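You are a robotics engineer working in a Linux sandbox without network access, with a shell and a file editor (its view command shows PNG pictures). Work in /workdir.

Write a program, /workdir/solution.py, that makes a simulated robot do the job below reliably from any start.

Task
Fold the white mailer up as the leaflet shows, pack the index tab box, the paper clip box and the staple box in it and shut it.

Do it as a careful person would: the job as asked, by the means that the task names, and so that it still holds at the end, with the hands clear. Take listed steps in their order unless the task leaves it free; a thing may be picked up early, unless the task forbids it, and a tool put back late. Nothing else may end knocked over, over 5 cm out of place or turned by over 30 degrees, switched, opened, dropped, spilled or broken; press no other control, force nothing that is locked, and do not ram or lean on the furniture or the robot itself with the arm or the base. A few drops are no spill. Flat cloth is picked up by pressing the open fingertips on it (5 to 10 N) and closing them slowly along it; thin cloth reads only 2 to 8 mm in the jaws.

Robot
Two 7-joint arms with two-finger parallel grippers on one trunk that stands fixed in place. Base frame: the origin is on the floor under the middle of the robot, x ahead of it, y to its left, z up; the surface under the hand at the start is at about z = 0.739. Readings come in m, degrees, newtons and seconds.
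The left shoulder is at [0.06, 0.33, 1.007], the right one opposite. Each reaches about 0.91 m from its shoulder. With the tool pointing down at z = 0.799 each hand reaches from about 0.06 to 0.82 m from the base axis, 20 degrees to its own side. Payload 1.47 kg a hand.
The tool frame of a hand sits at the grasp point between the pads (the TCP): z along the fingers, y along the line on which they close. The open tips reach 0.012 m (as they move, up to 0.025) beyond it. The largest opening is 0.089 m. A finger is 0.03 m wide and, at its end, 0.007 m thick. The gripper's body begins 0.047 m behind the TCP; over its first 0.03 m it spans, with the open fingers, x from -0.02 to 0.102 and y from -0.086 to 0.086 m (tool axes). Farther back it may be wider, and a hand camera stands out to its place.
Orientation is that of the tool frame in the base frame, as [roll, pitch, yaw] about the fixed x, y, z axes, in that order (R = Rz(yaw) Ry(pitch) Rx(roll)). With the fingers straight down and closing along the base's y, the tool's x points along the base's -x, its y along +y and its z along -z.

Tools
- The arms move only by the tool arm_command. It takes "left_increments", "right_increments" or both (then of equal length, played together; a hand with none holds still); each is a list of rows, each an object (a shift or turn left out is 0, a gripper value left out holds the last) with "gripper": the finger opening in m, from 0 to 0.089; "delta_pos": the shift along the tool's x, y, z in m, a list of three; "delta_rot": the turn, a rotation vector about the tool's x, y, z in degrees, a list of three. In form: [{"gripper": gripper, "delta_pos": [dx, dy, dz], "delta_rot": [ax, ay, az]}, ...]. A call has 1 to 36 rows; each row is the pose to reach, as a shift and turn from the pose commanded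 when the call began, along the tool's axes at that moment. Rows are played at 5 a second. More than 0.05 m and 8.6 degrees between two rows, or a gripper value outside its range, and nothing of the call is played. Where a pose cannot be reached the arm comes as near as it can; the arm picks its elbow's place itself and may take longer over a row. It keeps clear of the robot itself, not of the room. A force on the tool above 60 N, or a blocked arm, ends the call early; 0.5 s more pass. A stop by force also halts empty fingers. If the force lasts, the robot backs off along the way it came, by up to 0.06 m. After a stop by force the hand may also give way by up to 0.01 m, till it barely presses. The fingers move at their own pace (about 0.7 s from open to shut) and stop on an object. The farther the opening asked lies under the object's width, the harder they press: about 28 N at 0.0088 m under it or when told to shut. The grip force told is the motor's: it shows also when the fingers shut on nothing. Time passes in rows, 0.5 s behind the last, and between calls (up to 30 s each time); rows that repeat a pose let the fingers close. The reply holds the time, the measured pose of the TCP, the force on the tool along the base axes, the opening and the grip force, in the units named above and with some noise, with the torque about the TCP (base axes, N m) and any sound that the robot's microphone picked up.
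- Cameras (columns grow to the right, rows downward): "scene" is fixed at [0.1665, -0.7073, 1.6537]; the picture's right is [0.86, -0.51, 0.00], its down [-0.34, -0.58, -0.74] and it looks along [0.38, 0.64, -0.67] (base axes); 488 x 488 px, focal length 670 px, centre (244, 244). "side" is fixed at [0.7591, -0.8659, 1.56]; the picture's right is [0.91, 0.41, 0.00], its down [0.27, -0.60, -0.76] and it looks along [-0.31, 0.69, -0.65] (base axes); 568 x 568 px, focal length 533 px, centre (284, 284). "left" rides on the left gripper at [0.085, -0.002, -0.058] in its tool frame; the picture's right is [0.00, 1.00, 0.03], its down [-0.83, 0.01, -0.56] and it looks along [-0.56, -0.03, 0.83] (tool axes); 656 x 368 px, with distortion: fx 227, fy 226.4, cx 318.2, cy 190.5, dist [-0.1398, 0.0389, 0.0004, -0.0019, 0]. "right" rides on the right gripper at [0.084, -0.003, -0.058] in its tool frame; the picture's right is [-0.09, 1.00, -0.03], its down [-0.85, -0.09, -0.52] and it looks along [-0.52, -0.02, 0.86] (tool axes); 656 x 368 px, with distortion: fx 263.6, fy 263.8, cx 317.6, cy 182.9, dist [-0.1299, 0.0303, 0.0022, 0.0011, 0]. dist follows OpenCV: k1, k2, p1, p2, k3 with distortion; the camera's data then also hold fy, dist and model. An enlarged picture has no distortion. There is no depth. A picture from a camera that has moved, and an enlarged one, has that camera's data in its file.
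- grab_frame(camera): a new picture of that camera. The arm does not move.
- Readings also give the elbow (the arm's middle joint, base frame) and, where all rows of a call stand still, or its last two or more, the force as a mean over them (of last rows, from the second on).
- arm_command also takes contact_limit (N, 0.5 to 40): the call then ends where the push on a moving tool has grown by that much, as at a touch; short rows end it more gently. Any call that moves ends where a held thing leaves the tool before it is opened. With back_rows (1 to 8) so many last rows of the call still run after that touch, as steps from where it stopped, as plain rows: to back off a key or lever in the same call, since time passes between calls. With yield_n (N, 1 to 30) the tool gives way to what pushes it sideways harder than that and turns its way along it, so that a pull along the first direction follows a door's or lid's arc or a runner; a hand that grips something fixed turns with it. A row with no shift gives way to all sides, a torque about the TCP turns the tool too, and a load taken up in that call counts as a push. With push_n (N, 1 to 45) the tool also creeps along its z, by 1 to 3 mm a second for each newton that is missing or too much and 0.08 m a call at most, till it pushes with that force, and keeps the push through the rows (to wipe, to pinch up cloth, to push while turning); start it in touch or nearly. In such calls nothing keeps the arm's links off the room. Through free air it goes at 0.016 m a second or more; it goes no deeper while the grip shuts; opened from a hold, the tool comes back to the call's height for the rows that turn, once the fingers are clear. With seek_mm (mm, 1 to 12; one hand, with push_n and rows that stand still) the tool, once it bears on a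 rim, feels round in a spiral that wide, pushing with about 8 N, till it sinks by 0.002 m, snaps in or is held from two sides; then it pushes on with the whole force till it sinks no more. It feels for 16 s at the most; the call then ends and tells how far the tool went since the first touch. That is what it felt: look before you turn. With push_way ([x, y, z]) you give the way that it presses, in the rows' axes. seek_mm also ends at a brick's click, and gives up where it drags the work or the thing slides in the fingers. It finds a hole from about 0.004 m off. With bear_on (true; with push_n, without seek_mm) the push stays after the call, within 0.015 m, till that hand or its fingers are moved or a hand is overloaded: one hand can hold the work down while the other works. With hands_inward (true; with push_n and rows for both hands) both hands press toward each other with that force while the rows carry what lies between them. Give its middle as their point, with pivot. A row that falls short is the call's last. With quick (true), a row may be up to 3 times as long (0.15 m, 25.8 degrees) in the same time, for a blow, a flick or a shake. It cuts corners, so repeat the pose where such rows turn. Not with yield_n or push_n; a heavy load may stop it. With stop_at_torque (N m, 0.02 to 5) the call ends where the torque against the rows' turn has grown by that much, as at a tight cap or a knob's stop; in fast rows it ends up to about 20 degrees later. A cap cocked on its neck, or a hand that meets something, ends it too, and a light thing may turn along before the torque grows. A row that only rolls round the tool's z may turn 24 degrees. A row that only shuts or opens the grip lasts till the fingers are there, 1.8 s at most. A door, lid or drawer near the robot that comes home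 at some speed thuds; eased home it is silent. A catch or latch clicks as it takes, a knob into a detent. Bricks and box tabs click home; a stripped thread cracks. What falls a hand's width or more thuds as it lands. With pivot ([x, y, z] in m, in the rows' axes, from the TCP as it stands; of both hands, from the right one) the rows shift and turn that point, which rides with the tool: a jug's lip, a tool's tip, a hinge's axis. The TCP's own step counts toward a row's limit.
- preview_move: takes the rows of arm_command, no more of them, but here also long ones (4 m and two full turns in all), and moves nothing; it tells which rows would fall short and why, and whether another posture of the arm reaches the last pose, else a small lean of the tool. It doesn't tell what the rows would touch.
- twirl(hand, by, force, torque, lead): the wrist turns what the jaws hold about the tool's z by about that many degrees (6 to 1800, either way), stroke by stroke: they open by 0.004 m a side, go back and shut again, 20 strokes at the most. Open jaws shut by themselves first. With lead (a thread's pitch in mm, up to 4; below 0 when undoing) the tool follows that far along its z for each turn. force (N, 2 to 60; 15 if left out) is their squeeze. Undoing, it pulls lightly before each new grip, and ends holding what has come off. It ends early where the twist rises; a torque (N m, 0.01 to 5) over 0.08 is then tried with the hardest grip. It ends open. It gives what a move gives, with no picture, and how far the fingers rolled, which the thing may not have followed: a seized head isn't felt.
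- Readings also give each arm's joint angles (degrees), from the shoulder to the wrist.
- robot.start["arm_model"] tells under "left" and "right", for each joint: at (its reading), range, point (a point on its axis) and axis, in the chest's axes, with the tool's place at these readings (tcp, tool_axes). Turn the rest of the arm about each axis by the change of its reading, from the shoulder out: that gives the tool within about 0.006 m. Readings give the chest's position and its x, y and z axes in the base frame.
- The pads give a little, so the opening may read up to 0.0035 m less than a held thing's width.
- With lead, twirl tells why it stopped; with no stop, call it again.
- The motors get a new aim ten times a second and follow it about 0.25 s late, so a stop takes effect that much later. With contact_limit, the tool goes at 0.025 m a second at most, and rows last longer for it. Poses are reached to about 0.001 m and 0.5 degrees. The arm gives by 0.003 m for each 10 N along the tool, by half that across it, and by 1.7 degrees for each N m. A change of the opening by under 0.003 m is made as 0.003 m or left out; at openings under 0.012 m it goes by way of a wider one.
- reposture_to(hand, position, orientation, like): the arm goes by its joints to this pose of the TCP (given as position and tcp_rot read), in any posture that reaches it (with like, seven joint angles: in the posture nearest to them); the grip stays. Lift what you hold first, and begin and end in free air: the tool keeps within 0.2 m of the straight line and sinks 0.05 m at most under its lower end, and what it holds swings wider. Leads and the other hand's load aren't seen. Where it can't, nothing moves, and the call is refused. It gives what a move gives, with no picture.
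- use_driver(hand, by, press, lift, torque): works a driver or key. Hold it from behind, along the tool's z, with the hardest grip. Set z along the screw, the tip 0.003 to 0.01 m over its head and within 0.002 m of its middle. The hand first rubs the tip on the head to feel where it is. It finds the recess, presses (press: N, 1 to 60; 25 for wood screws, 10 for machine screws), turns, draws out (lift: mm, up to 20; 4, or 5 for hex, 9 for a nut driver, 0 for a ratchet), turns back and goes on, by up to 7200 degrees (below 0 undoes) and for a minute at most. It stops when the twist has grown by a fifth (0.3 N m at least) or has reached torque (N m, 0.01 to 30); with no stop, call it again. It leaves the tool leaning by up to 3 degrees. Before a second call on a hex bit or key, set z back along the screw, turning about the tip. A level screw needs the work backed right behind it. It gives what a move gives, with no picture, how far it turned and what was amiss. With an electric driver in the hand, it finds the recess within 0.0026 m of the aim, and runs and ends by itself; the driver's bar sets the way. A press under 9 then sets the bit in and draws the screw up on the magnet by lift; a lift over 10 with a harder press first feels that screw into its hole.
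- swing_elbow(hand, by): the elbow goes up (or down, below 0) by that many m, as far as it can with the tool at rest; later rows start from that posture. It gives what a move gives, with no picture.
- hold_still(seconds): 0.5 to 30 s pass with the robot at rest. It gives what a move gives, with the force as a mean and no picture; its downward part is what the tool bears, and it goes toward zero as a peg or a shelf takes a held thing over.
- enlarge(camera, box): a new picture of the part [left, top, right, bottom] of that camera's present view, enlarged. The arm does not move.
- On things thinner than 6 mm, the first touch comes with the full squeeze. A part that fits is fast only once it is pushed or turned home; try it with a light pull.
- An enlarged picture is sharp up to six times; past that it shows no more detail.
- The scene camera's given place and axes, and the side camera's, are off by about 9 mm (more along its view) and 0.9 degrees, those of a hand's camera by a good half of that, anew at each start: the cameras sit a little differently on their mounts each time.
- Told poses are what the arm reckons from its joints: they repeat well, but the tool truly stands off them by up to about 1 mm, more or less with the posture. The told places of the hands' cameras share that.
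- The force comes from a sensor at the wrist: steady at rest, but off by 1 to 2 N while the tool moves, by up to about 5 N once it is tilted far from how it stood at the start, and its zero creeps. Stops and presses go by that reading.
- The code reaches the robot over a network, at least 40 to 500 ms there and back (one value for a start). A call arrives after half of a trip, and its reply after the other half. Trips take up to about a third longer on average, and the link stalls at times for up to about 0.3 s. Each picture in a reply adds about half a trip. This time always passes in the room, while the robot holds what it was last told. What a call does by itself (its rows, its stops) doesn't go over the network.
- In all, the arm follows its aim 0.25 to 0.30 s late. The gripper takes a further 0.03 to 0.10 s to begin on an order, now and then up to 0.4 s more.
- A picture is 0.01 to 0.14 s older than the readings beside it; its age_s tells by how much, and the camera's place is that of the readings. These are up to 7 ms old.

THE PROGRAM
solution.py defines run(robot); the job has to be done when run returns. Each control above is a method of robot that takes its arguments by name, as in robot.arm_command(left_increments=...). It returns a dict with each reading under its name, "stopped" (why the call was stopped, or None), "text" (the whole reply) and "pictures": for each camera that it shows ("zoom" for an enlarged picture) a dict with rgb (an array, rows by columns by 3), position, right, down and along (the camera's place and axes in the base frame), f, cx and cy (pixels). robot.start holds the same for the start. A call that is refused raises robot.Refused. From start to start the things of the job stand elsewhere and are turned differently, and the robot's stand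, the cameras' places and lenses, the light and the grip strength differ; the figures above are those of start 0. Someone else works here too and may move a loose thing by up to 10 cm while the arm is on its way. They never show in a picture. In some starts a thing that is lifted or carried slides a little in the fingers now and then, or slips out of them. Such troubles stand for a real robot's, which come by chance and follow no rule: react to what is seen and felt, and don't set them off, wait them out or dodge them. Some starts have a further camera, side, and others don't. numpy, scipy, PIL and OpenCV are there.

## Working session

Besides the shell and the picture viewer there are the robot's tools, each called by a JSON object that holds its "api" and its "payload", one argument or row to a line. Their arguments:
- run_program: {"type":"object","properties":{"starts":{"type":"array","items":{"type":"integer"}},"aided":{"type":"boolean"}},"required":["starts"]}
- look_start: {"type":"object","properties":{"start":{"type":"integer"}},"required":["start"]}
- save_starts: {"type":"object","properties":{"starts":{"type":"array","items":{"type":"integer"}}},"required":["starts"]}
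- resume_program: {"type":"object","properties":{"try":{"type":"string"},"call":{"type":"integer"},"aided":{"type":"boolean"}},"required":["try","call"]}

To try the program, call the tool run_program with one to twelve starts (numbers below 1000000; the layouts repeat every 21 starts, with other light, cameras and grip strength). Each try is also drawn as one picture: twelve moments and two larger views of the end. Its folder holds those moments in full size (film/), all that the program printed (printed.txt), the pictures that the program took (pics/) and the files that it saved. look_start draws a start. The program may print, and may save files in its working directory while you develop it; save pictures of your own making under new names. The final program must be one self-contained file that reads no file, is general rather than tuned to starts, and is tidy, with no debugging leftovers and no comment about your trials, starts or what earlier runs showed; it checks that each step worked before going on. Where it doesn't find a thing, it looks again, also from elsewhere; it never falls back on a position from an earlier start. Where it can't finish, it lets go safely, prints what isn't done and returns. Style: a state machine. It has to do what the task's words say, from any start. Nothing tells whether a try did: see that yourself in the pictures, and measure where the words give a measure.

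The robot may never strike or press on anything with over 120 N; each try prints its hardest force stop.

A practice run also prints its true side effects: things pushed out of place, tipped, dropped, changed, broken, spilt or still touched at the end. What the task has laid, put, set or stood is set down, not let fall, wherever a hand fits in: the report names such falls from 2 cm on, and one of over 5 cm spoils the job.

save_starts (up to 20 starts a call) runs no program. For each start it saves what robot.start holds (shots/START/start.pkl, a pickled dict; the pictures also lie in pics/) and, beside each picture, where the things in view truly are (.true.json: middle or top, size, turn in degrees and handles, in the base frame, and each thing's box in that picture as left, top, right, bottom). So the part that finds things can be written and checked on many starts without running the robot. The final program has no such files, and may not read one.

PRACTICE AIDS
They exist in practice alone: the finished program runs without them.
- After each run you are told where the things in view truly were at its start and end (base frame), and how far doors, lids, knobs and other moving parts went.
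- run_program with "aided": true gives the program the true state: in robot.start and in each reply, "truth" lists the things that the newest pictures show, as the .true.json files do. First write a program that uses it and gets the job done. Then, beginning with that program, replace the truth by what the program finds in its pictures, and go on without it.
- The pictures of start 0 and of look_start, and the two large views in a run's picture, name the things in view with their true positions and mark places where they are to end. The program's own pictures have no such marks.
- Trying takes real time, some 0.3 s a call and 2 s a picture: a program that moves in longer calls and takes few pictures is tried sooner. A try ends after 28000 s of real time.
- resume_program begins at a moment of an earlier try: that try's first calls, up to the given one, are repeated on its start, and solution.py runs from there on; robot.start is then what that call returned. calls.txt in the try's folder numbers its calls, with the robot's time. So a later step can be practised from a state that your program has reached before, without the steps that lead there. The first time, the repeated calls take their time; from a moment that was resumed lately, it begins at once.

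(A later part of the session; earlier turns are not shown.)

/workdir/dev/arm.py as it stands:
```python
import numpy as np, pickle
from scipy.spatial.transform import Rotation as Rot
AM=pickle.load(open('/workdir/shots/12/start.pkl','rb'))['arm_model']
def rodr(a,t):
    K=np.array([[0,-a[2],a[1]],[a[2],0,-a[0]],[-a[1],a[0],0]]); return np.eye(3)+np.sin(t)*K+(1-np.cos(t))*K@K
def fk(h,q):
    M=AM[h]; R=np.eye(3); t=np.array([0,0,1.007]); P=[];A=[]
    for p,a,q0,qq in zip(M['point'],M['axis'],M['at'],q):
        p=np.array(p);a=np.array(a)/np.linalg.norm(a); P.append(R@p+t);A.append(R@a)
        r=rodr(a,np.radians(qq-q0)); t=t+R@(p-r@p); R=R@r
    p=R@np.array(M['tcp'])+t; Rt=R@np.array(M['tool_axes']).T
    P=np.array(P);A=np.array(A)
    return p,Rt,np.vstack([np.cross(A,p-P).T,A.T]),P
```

View /tmp/m.png

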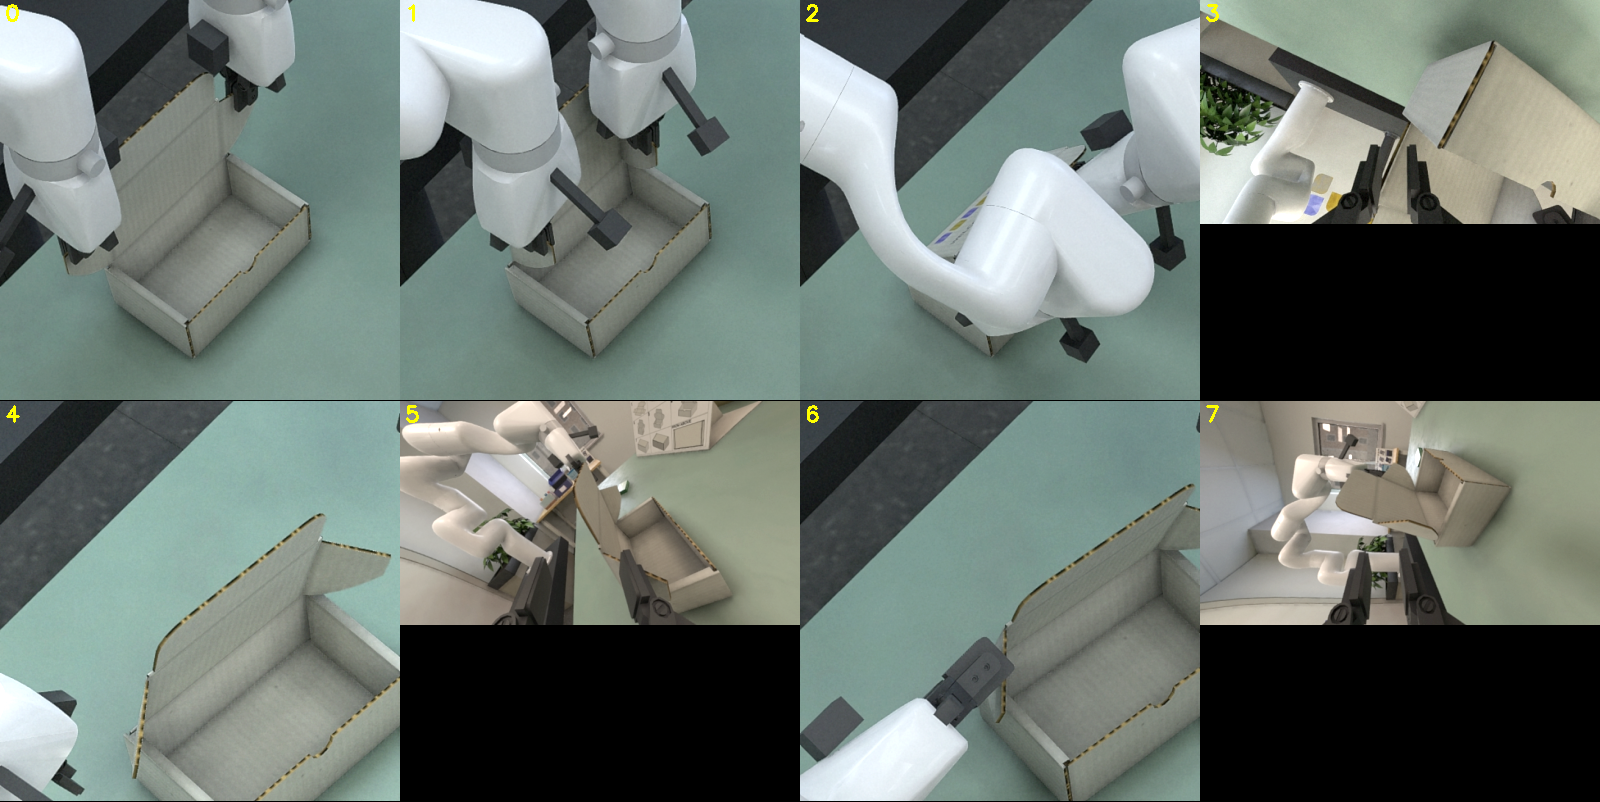

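```bash
cd /workdir && wc -l dev/*.py && cat dev/lib.py
```

```text
   13 dev/arm.py
   43 dev/clr.py
   23 dev/geo.py
  133 dev/lib.py
   63 dev/s1_base.py
   77 dev/s2_walls.py
   58 dev/s3_side.py
   20 dev/s4_lid.py
  430 total
import numpy as np, cv2, pickle, os, time
from scipy.spatial.transform import Rotation as Rot, Slerp
H=('left','right')
def rot(ax,d): return Rot.from_euler(ax,d,degrees=True).as_matrix()
def rv(v,d): v=np.array(v,float); return Rot.from_rotvec(v/np.linalg.norm(v)*np.radians(d)).as_matrix()
def unit(v): v=np.array(v,float); return v/np.linalg.norm(v)
def frame(z,x):
    z=unit(z); x=np.array(x,float); x=unit(x-z*(x@z)); return np.column_stack([x,np.cross(z,x),z])
DOWN=frame([0,0,-1],[-1,0,0])
def tipz(g):
    y=0.035465-(0.0889-g)/2
    return 0.012+np.sqrt(0.055**2-y*y)-0.042039
SH={'left':np.array([0.06,0.33,1.007]),'right':np.array([0.06,-0.33,1.007])}
def split(h,p,R):
    z=R[:,2]; ax=np.cross([0,0,-1],z); n=np.linalg.norm(ax); w=ax/max(n,1e-9)*np.arctan2(n,-z[2])
    x=Rot.from_rotvec(-w).apply(R[:,0]); d=p-0.2*z-SH[h]; a=np.degrees(np.arctan2(d[1],d[0]))
    az=(np.degrees(np.arctan2(x[1],x[0]))-a+180)%360-180+a
    return np.array([np.degrees(w[0]),np.degrees(w[1]),az])
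def join(v): return Rot.from_rotvec([v[0],v[1],0],degrees=True).as_matrix()@rot('z',v[2]+180)@DOWN
def fmt(v): return ' '.join('%.1f'%x for x in v)
class Stop(Exception): pass
class Bot:
    def __init__(s,robot):
        s.r=robot; s.last=robot.start; s.cmd={}; s.g={}
        for h in H: s.sync(h); s.g[h]=float(np.clip(s.last[h+'_opening'],0,0.089)); s.g[h]=0. if s.g[h]<0.004 else s.g[h]
        s.T={}; s.was={}; s.note(s.last); s.n=0; s.shots=[]; s.rec=[]; s.f=open('log.txt','w')
    def log(s,*a): print(*a,file=s.f,flush=True)
    def note(s,r):
        s.seen=[]
        for t in r.get('truth',[]): k=t['name'].replace('white mailer ',''); s.T[k]=t; s.seen.append(k)
    def meas(s,h): return np.array(s.last[h+'_position']),Rot.from_euler('xyz',s.last[h+'_tcp_rot'],degrees=True).as_matrix()
    def sync(s,h): s.cmd[h]=s.meas(h)
    def F(s,h): return np.array(s.last[h+'_ft_force'])
    def ang(s): return ' '.join('%s=%.0f'%(''.join(w[0] for w in k.split()),s.T[k]['now']) for k in sorted(s.seen) if abs(s.T[k].get('now',0)-s.was.get(k,0))>1.5 and not s.was.update({k:s.T[k]['now']}))
    def rows(s,h,path):
        p0,R0=s.cmd[h]
        return [dict(delta_pos=(R0.T@(p-p0)).tolist(),delta_rot=Rot.from_matrix(R0.T@R).as_rotvec(degrees=True).tolist(),gripper=float(g)) for p,R,g in path]
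    def play(s,paths,**kw):
        n=max(len(p) for p in paths.values())
        paths={h:p+[p[-1]]*(n-len(p)) for h,p in paths.items()}
        i=0
        while i<n:
            r=s.r.arm_command(**{h+'_increments':s.rows(h,p[i:i+36]) for h,p in paths.items()},**kw)
            s.last=r; s.note(r); s.n+=1
            extra=[l for l in r['text'].split('\n') if not l.startswith(('left_','right_','chest','time','left joints','right joints','stops so far'))]
            extra=' '.join(extra)
            for u,v in(('the force on the tool changed by as much as was asked','TOUCH'),("; the commanded pose now lies on the row's line, as far along as the tool got",''),('hand out of reach, approached as far as the arm can','SHORT'),(' (1 is at the shoulder)','')): extra=extra.replace(u,v)
            msg=''
            for h,p in paths.items():
                q=p[i:i+36][-1]; s.cmd[h]=(q[0],q[1]); s.g[h]=q[2]
                m=s.meas(h); e=m[0]-q[0]; s.rec.append(dict(h=h,cmd=q,meas=m,F=r[h+'_ft_force'],M=r[h+'_wrist_torque'],q=r[h+'_joint angles'],kw=kw,n=s.n,stopped=r['stopped']))
                msg+=' %s(%s) e(%s) F(%s)'%(h[0].upper(),fmt(s.m.tip(h)*1000 if hasattr(s,'m') else m[0]*1000),fmt(e*1000),fmt(r[h+'_ft_force']))+(' o%.1f'%(r[h+'_opening']*1000) if r[h+'_opening']>0.0005 else '')
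                if r['stopped'] or 'push_n' in kw or 'yield_n' in kw or 'now the measured' in r['text']: s.sync(h)
            s.log('#%d t=%.1f'%(s.n,r['time']),msg,extra,'|',s.ang())
            if r['stopped'] and 'left the tool' in r['text']:
                i+=int(r['text'].split('stopped in row ')[1].split()[0].strip(':'))-1; continue
            i+=36
            if r['stopped'] and 'contact_limit' not in kw: raise Stop()
            if r['stopped']: break
        return r
    def line(s,h,a,b,step=0.03,turn=7):
        A,B=split(h,a[0],a[1]),split(h,b[0],b[1])
        n=int(max(np.linalg.norm(b[0]-a[0])/step,np.linalg.norm(B-A)/turn))+1
        while True:
            out=[(a[0]+(b[0]-a[0])*t,join(A+(B-A)*t),b[2]) for t in np.arange(0,n+1)/n]
            if max(Rot.from_matrix(p[1].T@q[1]).magnitude() for p,q in zip(out,out[1:]))*57.3<8.3: return out[1:]
            n+=1
    def path(s,h,pts,step=0.03,turn=7):
        a=(*s.cmd[h],s.g[h]); out=[]
        for q in pts:
            q=tuple(q)+(None,)*(3-len(q))
            b=(a[0] if q[0] is None else np.array(q[0],float),a[1] if q[1] is None else q[1],a[2] if q[2] is None else q[2])
            out+=s.line(h,a,b,step,turn); a=b
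        return out
    def go(s,h,*pts,step=0.03,turn=7,**kw): return s.play({h:s.path(h,pts,step,turn)},**kw)
    def go2(s,L,R,step=0.03,turn=7,**kw): return s.play({'left':s.path('left',L,step,turn),'right':s.path('right',R,step,turn)},**kw)
    def pic(s,cam,keep=True):
        r=s.r.grab_frame(camera=cam); s.note(r); s.n+=1; p=r['pictures'][cam]
        if keep: s.shots.append(p['rgb'])
        return p
    def zoom(s,cam,box,keep=True):
        r=s.r.enlarge(camera=cam,box=[int(v) for v in box]); s.note(r); s.n+=1; p=r['pictures']['zoom']
        if keep: s.shots.append(p['rgb'])
        return p
    def look(s,cam,P,size=0.3):
        c=s.r.start['pictures'].get(cam) if cam in s.r.start.get('pictures',{}) else None
        if c is None:
            if not hasattr(s,'cams'): s.cams={}
            if cam not in s.cams: s.cams[cam]=s.pic(cam,False)
            c=s.cams[cam]
        d=np.array(P)-c['position']; z=d@c['along']; u=c['cx']+c['f']*(d@c['right'])/z; v=c['cy']+c['f']*(d@c['down'])/z; w=c['f']*size/2/z
        n=c['rgb'].shape[0]; u=np.clip(u,w,n-w); v=np.clip(v,w,n-w)
        p=s.zoom(cam,[u-w,v-w,u+w,v+w]); s.log('  pic',len(s.shots)-1,s.ang()); return p
    def sheet(s,name='sheet.png',w=400,cols=4):
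        if not s.shots: return
        ims=[]
        for i,a in enumerate(s.shots):
            k=w/max(a.shape[:2]); b=np.zeros((max(int(x.shape[0]*w/max(x.shape[:2]))+1 for x in s.shots),w,3),np.uint8); a=cv2.resize(a,None,fx=k,fy=k,interpolation=cv2.INTER_AREA)[:w,:w]
            a=(255*np.clip(a/np.percentile(a,99.5),0,1)**0.8).astype(np.uint8)
            b[:a.shape[0],:a.shape[1]]=a; cv2.putText(b,str(i),(5,20),0,0.7,(255,255,0),2); ims.append(b)
        cols=min(cols,len(ims))
        while len(ims)%cols: ims.append(ims[0]*0)
        cv2.imwrite(name,np.vstack([np.hstack(ims[i:i+cols]) for i in range(0,len(ims),cols)])[:,:,::-1])
class Box:
    """Mailer frame helper; z=0 is the desk top."""
    def __init__(s,b,z=None):
        s.b=b; b.m=s; t=b.T['white mailer']; s.o=np.array(t['centre'][:2]+[t['foot_top_z'][0] if z is None else z]); s.R=rot('z',t['yaw'])
    def P(s,tip,R,g=0,off=(0,0,0)):
        Rw=s.R@R
        return (s.o+s.R@np.array(tip,float)-Rw@(np.array(off)+[0,0,tipz(g)]),Rw,g)
    def tip(s,h,off=(0,0,0)):
        p,R=s.b.meas(h); return s.R.T@(p+R@(np.array(off)+[0,0,tipz(s.b.last[h+'_opening'])])-s.o)
    def way(s,h,d): return (s.b.cmd[h][1].T@s.R@unit(d)).tolist()
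def S(a): return np.sin(np.radians(a))
def C(a): return np.cos(np.radians(a))
def ori(az,lean=0,to=0):
    """Camera side towards azimuth az; the wrist leans by lean degrees towards azimuth to."""
    return rv([-S(to),C(to),0],lean)@rot('z',az+180)@DOWN
def run(robot):
    b=Bot(robot)
    try: ex(b)
    except Stop: b.look('scene',b.m.o,0.4); b.look('side',b.m.o,0.4)
    finally: b.sheet(); pickle.dump(b.rec,open('rec.pkl','wb'))
import sys; sys.path.insert(0,'/workdir/dev')
from arm import fk
KJ=np.array([1800,1500,900,900,1000,900,800.])
def give(b,h,F):
    """Command offset that makes the hand exert F (base axes)."""
    J=fk(h,b.last[h+'_joint angles'])[2][:3]
    return (J/KJ)@J.T@F+0.00026*np.array(F)
def hold(b,m,h,xy,R,g=0,N=20):
    b.go(h,m.P([*xy,0.025],R,g)); b.go(h,m.P([*xy,-0.01],R,g),contact_limit=3)
    p=b.cmd[h][0]; b.go(h,(p+give(b,h,[0,0,-N])-[0,0,0.001],),step=0.005)
```

```bash
cd /workdir && cat dev/s1_base.py dev/s2_walls.py
```

```text
import sys; sys.path.insert(0,'/workdir/dev')
from arm import fk
HAND={1:'left',-1:'right'}
UP=np.array([0,0,1.])
def mir(s,R): return R if s>0 else np.diag([-1,1,1.])@R@np.diag([1,-1,1.])
def wrap(a): return (a+180)%360-180
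def ik(h,p,R):
    sg=1 if h=='right' else -1
    d=p-0.25*R[:,2]-SH[h]; a=np.degrees(np.arctan2(d[1],d[0])); best=None
    for q7 in(0,120,-120):
        q=np.array([sg*a,15,0,110,0,60,q7],float)
        for i in range(80):
            p1,R1,J,_=fk(h,q); e=np.r_[p-p1,Rot.from_matrix(R@R1.T).as_rotvec()]
            J=J.copy(); J[:,2]=0
            dq=J.T@np.linalg.solve(J@J.T+1e-4*np.eye(6),e); q+=np.degrees(dq)*min(1,0.3/max(abs(dq).max(),1e-9))
            if np.linalg.norm(e)<1e-4: break
        q[6]=(q[6]+180)%360-180
        c=np.linalg.norm(e)*1e4+abs(q[4])
        if best is None or c<best[0]: best=(c,q)
    return best[1]
def jump(b,h,pose):
    q=ik(h,pose[0],pose[1])
    r=b.r.reposture_to(hand=h,position=[float(v) for v in pose[0]],orientation=Rot.from_matrix(pose[1]).as_euler('xyz',degrees=True).tolist(),like=q.tolist())
    b.last=r; b.note(r); b.n+=1; b.sync(h); b.log('#%d t=%.1f jump'%(b.n,r['time']),h,fmt((b.meas(h)[0]-pose[0])*1000),np.round(r[h+'_joint angles']),r['stopped'] or '')
def fly(b,**paths):
    b.play({h:b.path(h,p,0.045,8) for h,p in paths.items()})
    for h in paths: b.sync(h)
def press(b,m,h,xy,R,N=30,g=0):
    w=b.cmd[h][1].T@unit(give(b,h,[0,0,-1]))
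    z=0.003+0.0155*abs(R[2,0])+0.005*abs(R[2,1])
    b.go(h,m.P([*xy,z+0.002],R,g),m.P([*xy,z-0.001],R,g),step=0.012)
    b.play({h:[(*b.cmd[h],g)]*6},push_n=N,push_way=w.tolist(),bear_on=True)
def release(b,h,up=0.03):
    p=b.cmd[h][0]+give(b,h,b.F(h))
    b.go(h,(p,),(p+[0,0,up],)); b.sync(h)
def cage(b,m,goal):
    yaw=np.degrees(np.arctan2(m.R[1,0],m.R[0,0])); turn=wrap(goal[2]-yaw)
    if turn>150: turn-=360
    opts=[]
    for sx in(1,-1):
        for sy in(1,-1):
            dev=wrap(yaw+np.degrees(np.arctan2(sy*0.066,sx*0.152))-90)
            if abs(dev)<72: t=np.clip(dev+turn,-72,72)-dev; opts.append((abs(turn-t)+0.01*max(abs(dev),abs(dev+t)),sx,sy,t))
    _,sx,sy,t=min(opts)
    o0=m.o.copy(); o1=np.array([goal[0],goal[1],m.o[2]]); spec={}
    for h,k in(('left',1),('right',-1)):
        c=np.array([k*sx,k*sy,0.]); d=(o0+o1)/2+rot('z',yaw+t/2)@(c*[0.15,0.065,0])-SH[h]
        az=-45*sx*sy; az+=180*round((np.degrees(np.arctan2(d[1],d[0]))-yaw-t/2-az)/180)
        spec[h]=(c*np.array([0.153,0.067,0]),c*0.008,edge_pose(m,ori(az,6,np.degrees(np.arctan2(c[1],c[0]))),c,0.06))
    fly(b,**{h:[P(p+e+UP*0.1),P(p+e+UP*0.02)] for h,(p,e,P) in spec.items()})
    pts={h:[P(p+e+UP*0.004),P(p+e),P(p)] for h,(p,e,P) in spec.items()}
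    n=int(max(abs(t)/5,np.linalg.norm(o1-o0)/0.015))+1
    for u in np.arange(1,n+1)/n:
        m.o=o0+(o1-o0)*u; m.R=rot('z',yaw+t*u)
        for h,(p,e,P) in spec.items(): pts[h].append(P(p))
    b.go2(pts['left'],pts['right'])
    fly(b,**{h:[P(p+e/2),P(p+e+UP*0.08)] for h,(p,e,P) in spec.items()})
    b.log(b.T['white mailer']['centre'],b.T['white mailer']['yaw'],'wanted',yaw+t)
    return abs(turn-t)<3
def edge_pose(m,R,d,g):
    """Poses of the outer finger's pad edge; d points from the hinge to the free edge."""
    off=(0,g/2*np.sign(R[:,1]@d),0)
    return lambda p: m.P(p,R,g,off)
class Stroke:
    def __init__(s,b,m,h,hinge,d,L,az,N,sag=0,g=0.06,lean=4.2):
        s.__dict__.update(locals()); s.hinge=np.array([*hinge,0.]); s.d=np.array([*d,0.])
        s.P=edge_pose(m,ori(az,lean,az+90*np.sign(C(az)*d[1]-S(az)*d[0])),s.d,g)
    def at(s,u,z): return s.P(s.hinge+s.d*u+UP*z)
    def hover(s,z=0.02): return s.at(s.L+0.007,z)
    def Q(s,a,n):
        r=s.d*C(a)+UP*S(a); t=UP*C(a)-s.d*S(a); F=s.m.R@(-r*n+t*min(0.2,a*0.017)/s.L)
        p=s.P(s.hinge+r*(s.L-0.00017*n-s.sag*(a/30)**2))
        return (p[0]+give(s.b,s.h,F),p[1],s.g)
    def pry(s,top):
        b,h,N=s.b,s.h,s.N; F0=b.F(h)
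        b.go(h,s.hover(0.008),s.hover(0.002),s.hover(-0.0003))
        for i in range(6):
            if (b.F(h)-F0)[2]>1.2: break
            s.hinge[2]-=0.0007; b.go(h,s.hover(-0.0003))
        s.hinge[2]-=0.0005
        b.go(h,s.Q(0,0),s.Q(0,N/2),s.Q(0,N))
        for i in range(2):
            f=(b.F(h)-F0)@s.m.R@s.d
            if abs(f-N)<0.2*N: break
            s.L-=np.clip((N-f)*0.00065,-0.003,0.003); b.go(h,s.Q(0,N))
        b.go(h,*[s.Q(top*u,N*min(1,1.3-top*u/80)) for u in(.05,.12,.22,.34,.48,.64,.82,1)])
        if np.linalg.norm(b.F(h)-F0)<0.8: raise Stop()
        b.go(h,s.Q(top*.85,N*.4),s.Q(top*.65,N/4),s.Q(top*.5,0),s.at(s.L+0.008,s.L*S(top*.45)),s.at(s.L+0.008,s.L*S(top*.45)+0.03))
    def E(s,a,D,press=0.002):
        r=s.d*C(a)+UP*S(a)
        return s.P(s.hinge+r*s.L-(UP+s.d*0.09 if a<85 else r)*D-s.d*press+UP*0.0015)
def lean_ori(s,lean,to=0): return mir(s,ori(180+to,lean,to))
def ear(b,m,s,f,wall,top,start=-14):
    """f=+1: back ear, -1: front ear"""
    h=HAND[s]; X=np.array([1.,0,0]); M=np.array([s,1,1]); u=np.array([0,f*C(wall),S(wall)]); n=np.array([0,-f*S(wall),C(wall)])
    def Q(e,rho=0.037,gap=0):
        R=rot('x',np.interp(e,[0,50,115,170],[10,0,0,0] if f<0 else [-10,0,2,24]))@ori(-90,45,0); o=X*S(e)-n*C(e)
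        p=np.array([.0905,f*.054,0])+u*0.008+(X*C(e)+n*S(e))*rho+o*(0.0155*abs(R[:,0]@o)+0.0055*abs(R[:,1]@o)+0.0015+gap); p[2]=0.011+0.05*C(wall)*max(0,S(e))
        return m.P(p*M,mir(s,R))
    R=mir(s,ori(-90,45,0))
    if start<20: fly(b,**{h:[m.P([s*0.17,f*0.02,0.03],R),m.P([s*0.17,f*0.09,0.03],R),m.P([s*0.145,f*0.095,0.02],R)]})
    else: fly(b,**{h:[m.P([s*0.15,f*0.02,0.03],R)]})
    b.go(h,Q(start,gap=0.01),*[Q(e) for e in np.linspace(start,top,int((top-start)/15)+1)],Q(top))
    b.go(h,*[Q(e) for e in np.linspace(top-15,110,3)],m.P([s*0.09,0,0.03],R),m.P([s*0.14,0,0.035],R))
def lid_back(b,m,s):
    h=HAND[s]; R=ori(-90)
    fly(b,**{h:[m.P([s*0.17,-0.04,0.1],lean_ori(s,30)),m.P([s*0.15,-0.05,0.16],R),m.P([s*0.05,-0.045,0.155],R)]})
    b.go(h,m.P([s*0.05,0.05,0.155],R),m.P([s*0.05,0.11,0.125],R))
    fly(b,**{h:[m.P([s*0.05,0.0,0.14],R),m.P([s*0.2,-0.02,0.12],R)]})
def sweep(b,m,h,y0,f,L,keys,N):
    hinge=np.array([0,y0,0.0015]); d=np.array([0,f,0.])
    def Q(a,x,D,lean,out=0,press=0):
        R=rot('x',-f*lean)@ori(180,out,0); r=d*C(a)+UP*S(a); ax=d*S(lean)+UP*C(lean); side=d*C(lean)-UP*S(lean)
        return m.P(hinge+[x,0,0]+r*L-(ax if a<90-lean else r)*D+side*(0.0055-press)+0.0015*(d*S(a)-UP*C(a)),R)
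    a0,x0,D0,l0,o0,_=keys[0]
    q=Q(a0,x0,D0-0.06,l0,o0,-0.015)
    fly(b,**{h:[(q[0],q[1],b.g[h]),q,Q(a0,x0,D0-0.003,l0,o0,-0.012)]})
    b.go(h,*[Q(*k) for k in keys],step=0.04)
    w=b.cmd[h][1].T@unit(give(b,h,m.R@(-UP-0.4*d)))
    b.play({h:[(*b.cmd[h],0)]*7},push_n=N,push_way=w.tolist())
    b.cmd[h]=(b.cmd[h][0]-give(b,h,b.F(h)),b.cmd[h][1])
    return Q
def long_walls(b,m,N=24):
    RH=ori(-90,35,0); k=Stroke(b,m,'right',(-0.04,-0.054),(0,-1),0.065,180,12)
    fly(b,left=[m.P([0.0,0.022,0.03],RH)],right=[k.hover(0.08),k.hover()])
    press(b,m,'left',(0.0,0.022),RH)
    k.pry(48)
    release(b,'left')
    RH=ori(-90,45,0); k2=Stroke(b,m,'right',(0.104,0.054),(0,1),0.155,160,5,0,0.08,3)
    fly(b,left=[m.P([0.148,0,0.04],RH),m.P([0.148,0,0.03],RH)],right=[k.hover(0.07),k2.hover(0.07),k2.hover()])
    press(b,m,'left',(0.148,0),RH)
    k2.pry(45)
    Q=sweep(b,m,'right',0.054,1,0.157,[(a,0.112,0.018,25,10,0) for a in(12,18,26,35,45,55,65,77,89,101)]+[(112,.105,.025,25,5,0),(122,.075,.04,22,0,0),(129,.045,.07,17,0,0),(135,.02,.103,10,0,0),(146,.02,.106,5,0,0)],N)
    b.look('side',m.o+[0,0,0.05],0.36)
    b.go('right',Q(150,.02,.106,5),Q(135,.02,.103,10),Q(129,.045,.07,17),Q(122,.075,.04,22),Q(112,.105,.025,25,5),*[Q(a,.112,.018,25,10) for a in(100,88,76,70)],Q(70,.112,-.1,15,0))
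    b.sync('right')
    fly(b,right=[m.P([0.05,-0.05,0.25],ori(180)),m.P([0,-0.135,0.12],ori(180))])
    Q=sweep(b,m,'right',-0.054,-1,0.065,[(a,-.03,0.012,8,0,0.002) for a in np.linspace(14,146,12)],N)
    b.go('right',*[Q(a,-.03,.012,8) for a in(150,130,110,95,80,70)],Q(70,-.03,-.03,8)); b.sync('right')
    b.look('side',m.o+[0,0,0.05],0.36)
```

```bash
cd /workdir && cat dev/s3_side.py dev/s4_lid.py dev/mk.sh dev/show.sh dev/all.sh
```

```text
def side_up(b,m,s,top=95):
    h=HAND[s]
    k=Stroke(b,m,h,(s*0.162,-0.025),(s,0),0.070,-90,8)
    fly(b,**{h:[k.hover(0.08),k.hover()]})
    k.pry(55)
    k=Stroke(b,m,h,(s*0.093,-0.005),(s,0),0.139,-90,8)
    E=lambda a: k.E(a,0.015,0.004)
    b.go(h,k.hover(0.004),k.hover(0.001),*[E(a) for a in(6,9,12,18,26,35,45)])
    b.go(h,*[E(a) for a in np.linspace(55,top,6)])
    b.go(h,*[E(a) for a in(90,75,60,48)],k.at(0.125,0.1))
def see(b,m,s): b.look('scene',m.o+m.R@[s*0.07,0.0,0.05],0.26)
def roll_pose(m,s,al,be,lean,r=0.055,g=None,y=-0.014):
    T=np.array([0.093,0.0015])+0.0655*np.array([C(al),S(al)]); w=np.interp(be-al,[0,120,180],[5,20,60])+al
    n=np.array([S(be),-C(be)]); ey=np.array([-C(lean),S(lean)]); ez=np.array([S(lean),C(lean)])
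    I=T+0.0065*np.array([C(w),S(w)])+r*np.array([C(be),S(be)])+n*(0.0015+0.005*max(0,-n@ey))
    if g is None:
        no=np.array([S(al),-C(al)]); g=max((I-T)@ey+0.0015,((T-I)@no+0.0015)/-(ey@no))
    return edge_pose(m,mir(s,rot('y',lean)@ori(-90,7,-90)),np.array([-s,0,0.]),g)([s*I[0],y,I[1]])
def roll(b,m,s,more=None):
    h=HAND[s]; Q=lambda *a,**k: roll_pose(m,s,*a,**k)
    p,R,g=Q(90,160,40,0.046); o=m.R@[s,0,0]
    fly(b,**{h:[(p+o*0.16+UP*0.05,R,g),(p+o*0.15,R,g)]})
    b.go(h,(p+o*0.002,R,g),step=0.02); more and more()
    b.go(h,Q(90,180,25,0.048),Q(90,198,12,0.05),Q(90,210,8,0.05),Q(90,225,4,0.05),Q(90,240,0,0.05),Q(90,252,0,0.05))
def side_pose(m,s,x,z,g): return m.P([s*x,-0.012,z],ori(-90,7,-90),g)
def lock(b,m,s):
    h=HAND[s]; P=lambda *a: side_pose(m,s,*a)
    b.go(h,P(0.080,0.025,0.034),P(0.080,0.01,0.034)); o=0.024
    for i in range(6):
        b.go(h,P(0.0945-max(o-0.008,0.0095)/2,0.01,0),P(0.0945-max(o-0.008,0.0095)/2,0.01,0)); o=b.last[h+'_opening']
        if o<0.0105: break
        b.go(h,P(0.0945-o/2,0.01,o+0.005))
    p=b.cmd[h][0]
    b.go(h,(p+give(b,h,[0,0,-25]),),(p+give(b,h,[0,0,-6]),),step=0.005)
    b.go(h,(None,None,0.035)); b.go(h,P(0.088,0.085,0.035),P(0.088,0.085,0),P(0.088,0.071,0))
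    p=b.cmd[h][0]; b.go(h,(p+give(b,h,[0,0,-36]),),step=0.003)
    b.go(h,(p,),(p+UP*0.015,))
def grip_side(b,m,s,N=22):
    h=HAND[s]; P=lambda *a: side_pose(m,s,*a)
    b.go(h,P(0.09,0.085,0.035),P(0.09,0.04,0.035),P(0.09,0.04,0),P(0.09,0.04,0))
    b.go(h,(b.cmd[h][0]+give(b,h,[0,0,-N]),),step=0.005)
def draw_walls(b,m,s,lean=86,N=16):
    h=HAND[s]; R=mir(s,ori(180,lean,0))
    def Q(g,dz=0,dx=0,f=0):
        z=0.0015+np.sqrt(0.0667**2-(0.054-g/2-0.0055)**2)
        p=m.P([s*(0.092+dx),0,z+dz],R,g,(-0.0155,0,-0.016))
        return (p[0]+give(b,h,[0,0,-f]),p[1],g)
    fly(b,**{h:[m.P([s*0.17,0,0.07],mir(s,ori(-90,45,0))),Q(0.078,0.03,0.05),Q(0.078,0.012)]})
    b.go(h,Q(0.078,0.001),Q(0.078,f=N/2),Q(0.078,f=N))
    b.go(h,*[Q(g,f=N) for g in(0.07,0.062,0.054)])
    return lambda: b.go(h,*[Q(g,f=N) for g in(0.046,0.038,0.03,0.022)])
def spread(b,m,s):
    h=HAND[s]; R=mir(s,ori(180,70,0)); P=lambda x,z,g: m.P([s*x,0,z],R,g)
    fly(b,**{h:[P(0.125,0.06,0.01),P(0.115,0.028,0.01)]})
    b.go(h,P(0.09,0.028,0.01),P(0.075,0.028,0.02),P(0.06,0.028,0.04),P(0.058,0.028,0.06)); b.pic(h)
    for g in(0.074,0.08,0.085,0.089): b.go(h,P(0.058,0.028,g))
    b.pic(h)
    b.go(h,P(0.06,0.028,0.04),P(0.075,0.028,0.02),P(0.115,0.028,0.02),P(0.15,0.07,0.02)); b.pic(h)
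LID=np.array([0,0.056,0.067])
def on_lid(lam,x,u,w): return LID+rot('x',lam)@[x,-w,u]
def wing_pose(m,s,lam,phi,g,up=0):
    p=on_lid(lam,s*(0.0825+0.036*C(phi)),0.066+up,0.036*S(phi))
    return m.P(p,rot('x',lam)@mir(s,ori(-phi)),g)
def wings(b,m,lam=4,top=43):
    both=lambda keys,**k: b.go2(*[[wing_pose(m,s,*q) for q in keys] for s in(1,-1)],**k)
    fly(b,**{HAND[s]:[m.P([s*0.13,-0.03,0.12],ori(-90)),m.P([s*0.13,-0.03,0.18],mir(s,ori(-60)),0.04),wing_pose(m,s,lam,0,0.04,0.045)] for s in(1,-1)})
    both([(lam,0,0.04,0.02),(lam,0,0.04),(lam,0,0),(lam,0,0)]); b.look('scene',m.o+UP*0.1,0.4)
    both([(lam,a,0) for a in np.linspace(8,97,12)]); b.look('scene',m.o+UP*0.1,0.4)
    both([(a,97,0) for a in np.linspace(lam,top,8)]); b.look('scene',m.o+UP*0.1,0.4)
    both([(top,90,0),(top,90,0.02),(top,90,0.02,0.04),(top,60,0.02,0.06)]); b.pic('left')
    fly(b,**{HAND[s]:[m.P([s*0.2,-0.05,0.15],mir(s,ori(-90,20,0)),0.02)] for s in(1,-1)}); b.look('scene',m.o+UP*0.08,0.3)
def on_tuck(lam,tau,x,r,n=0): return on_lid(lam,x,0.1038+r*C(tau)+n*S(tau),r*S(tau)-n*C(tau))
def crease_tuck(b,m,lam,top=85):
    h='right'; P=lambda l,t,g,x=-0.052: m.P(on_tuck(l,t,x,0.032),rot('x',l+t)@mir(-1,ori(180,90,0)),g)
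    fly(b,right=[P(lam,0,0.06,-0.15),P(lam,0,0.06,-0.1)]); b.pic(h)
    b.go(h,P(lam,0,0.06),P(lam,0,0),P(lam,0,0))
    b.go(h,*[P(lam,t,0) for t in np.linspace(8,top,11)]); b.look('scene',m.o+UP*0.08,0.3)
    b.go(h,*[P(lam,t,0) for t in np.linspace(top-8,42,5)],P(lam,42,0.025),P(lam,42,0.025,-0.11)); b.pic(h)
#!/bin/bash
# usage: dev/mk.sh < experiment body
cat /workdir/dev/lib.py /workdir/dev/s[0-9]_*.py - > /workdir/solution.py; python3 -m py_compile /workdir/solution.py
#!/bin/bash
cd /workdir; d=$(ls -d runs/* | tail -1); echo $d $(date +%T); sed -E "s/\['stops so far: [0-9]+'\]//; s/; the commanded pose is now the measured one//g; s/ +/ /g" $d/log.txt | tail -n ${2:-60} | cut -c1-${1:-330}; rm -f /tmp/m.png; cp $d/sheet.png /tmp/m.png 2>/dev/null
#!/bin/bash
# usage: all.sh N pattern : grep the last N runs' logs
cd /workdir; for d in $(ls -d runs/* | tail -$1); do echo $d; grep -E "$2" $d/log.txt | sed -E "s/\['stops so far: [0-9]+'\]//; s/; the commanded pose is now the measured one//g; s/ +/ /g" | tail -n ${4:-40} | cut -c1-${3:-200}; done
```

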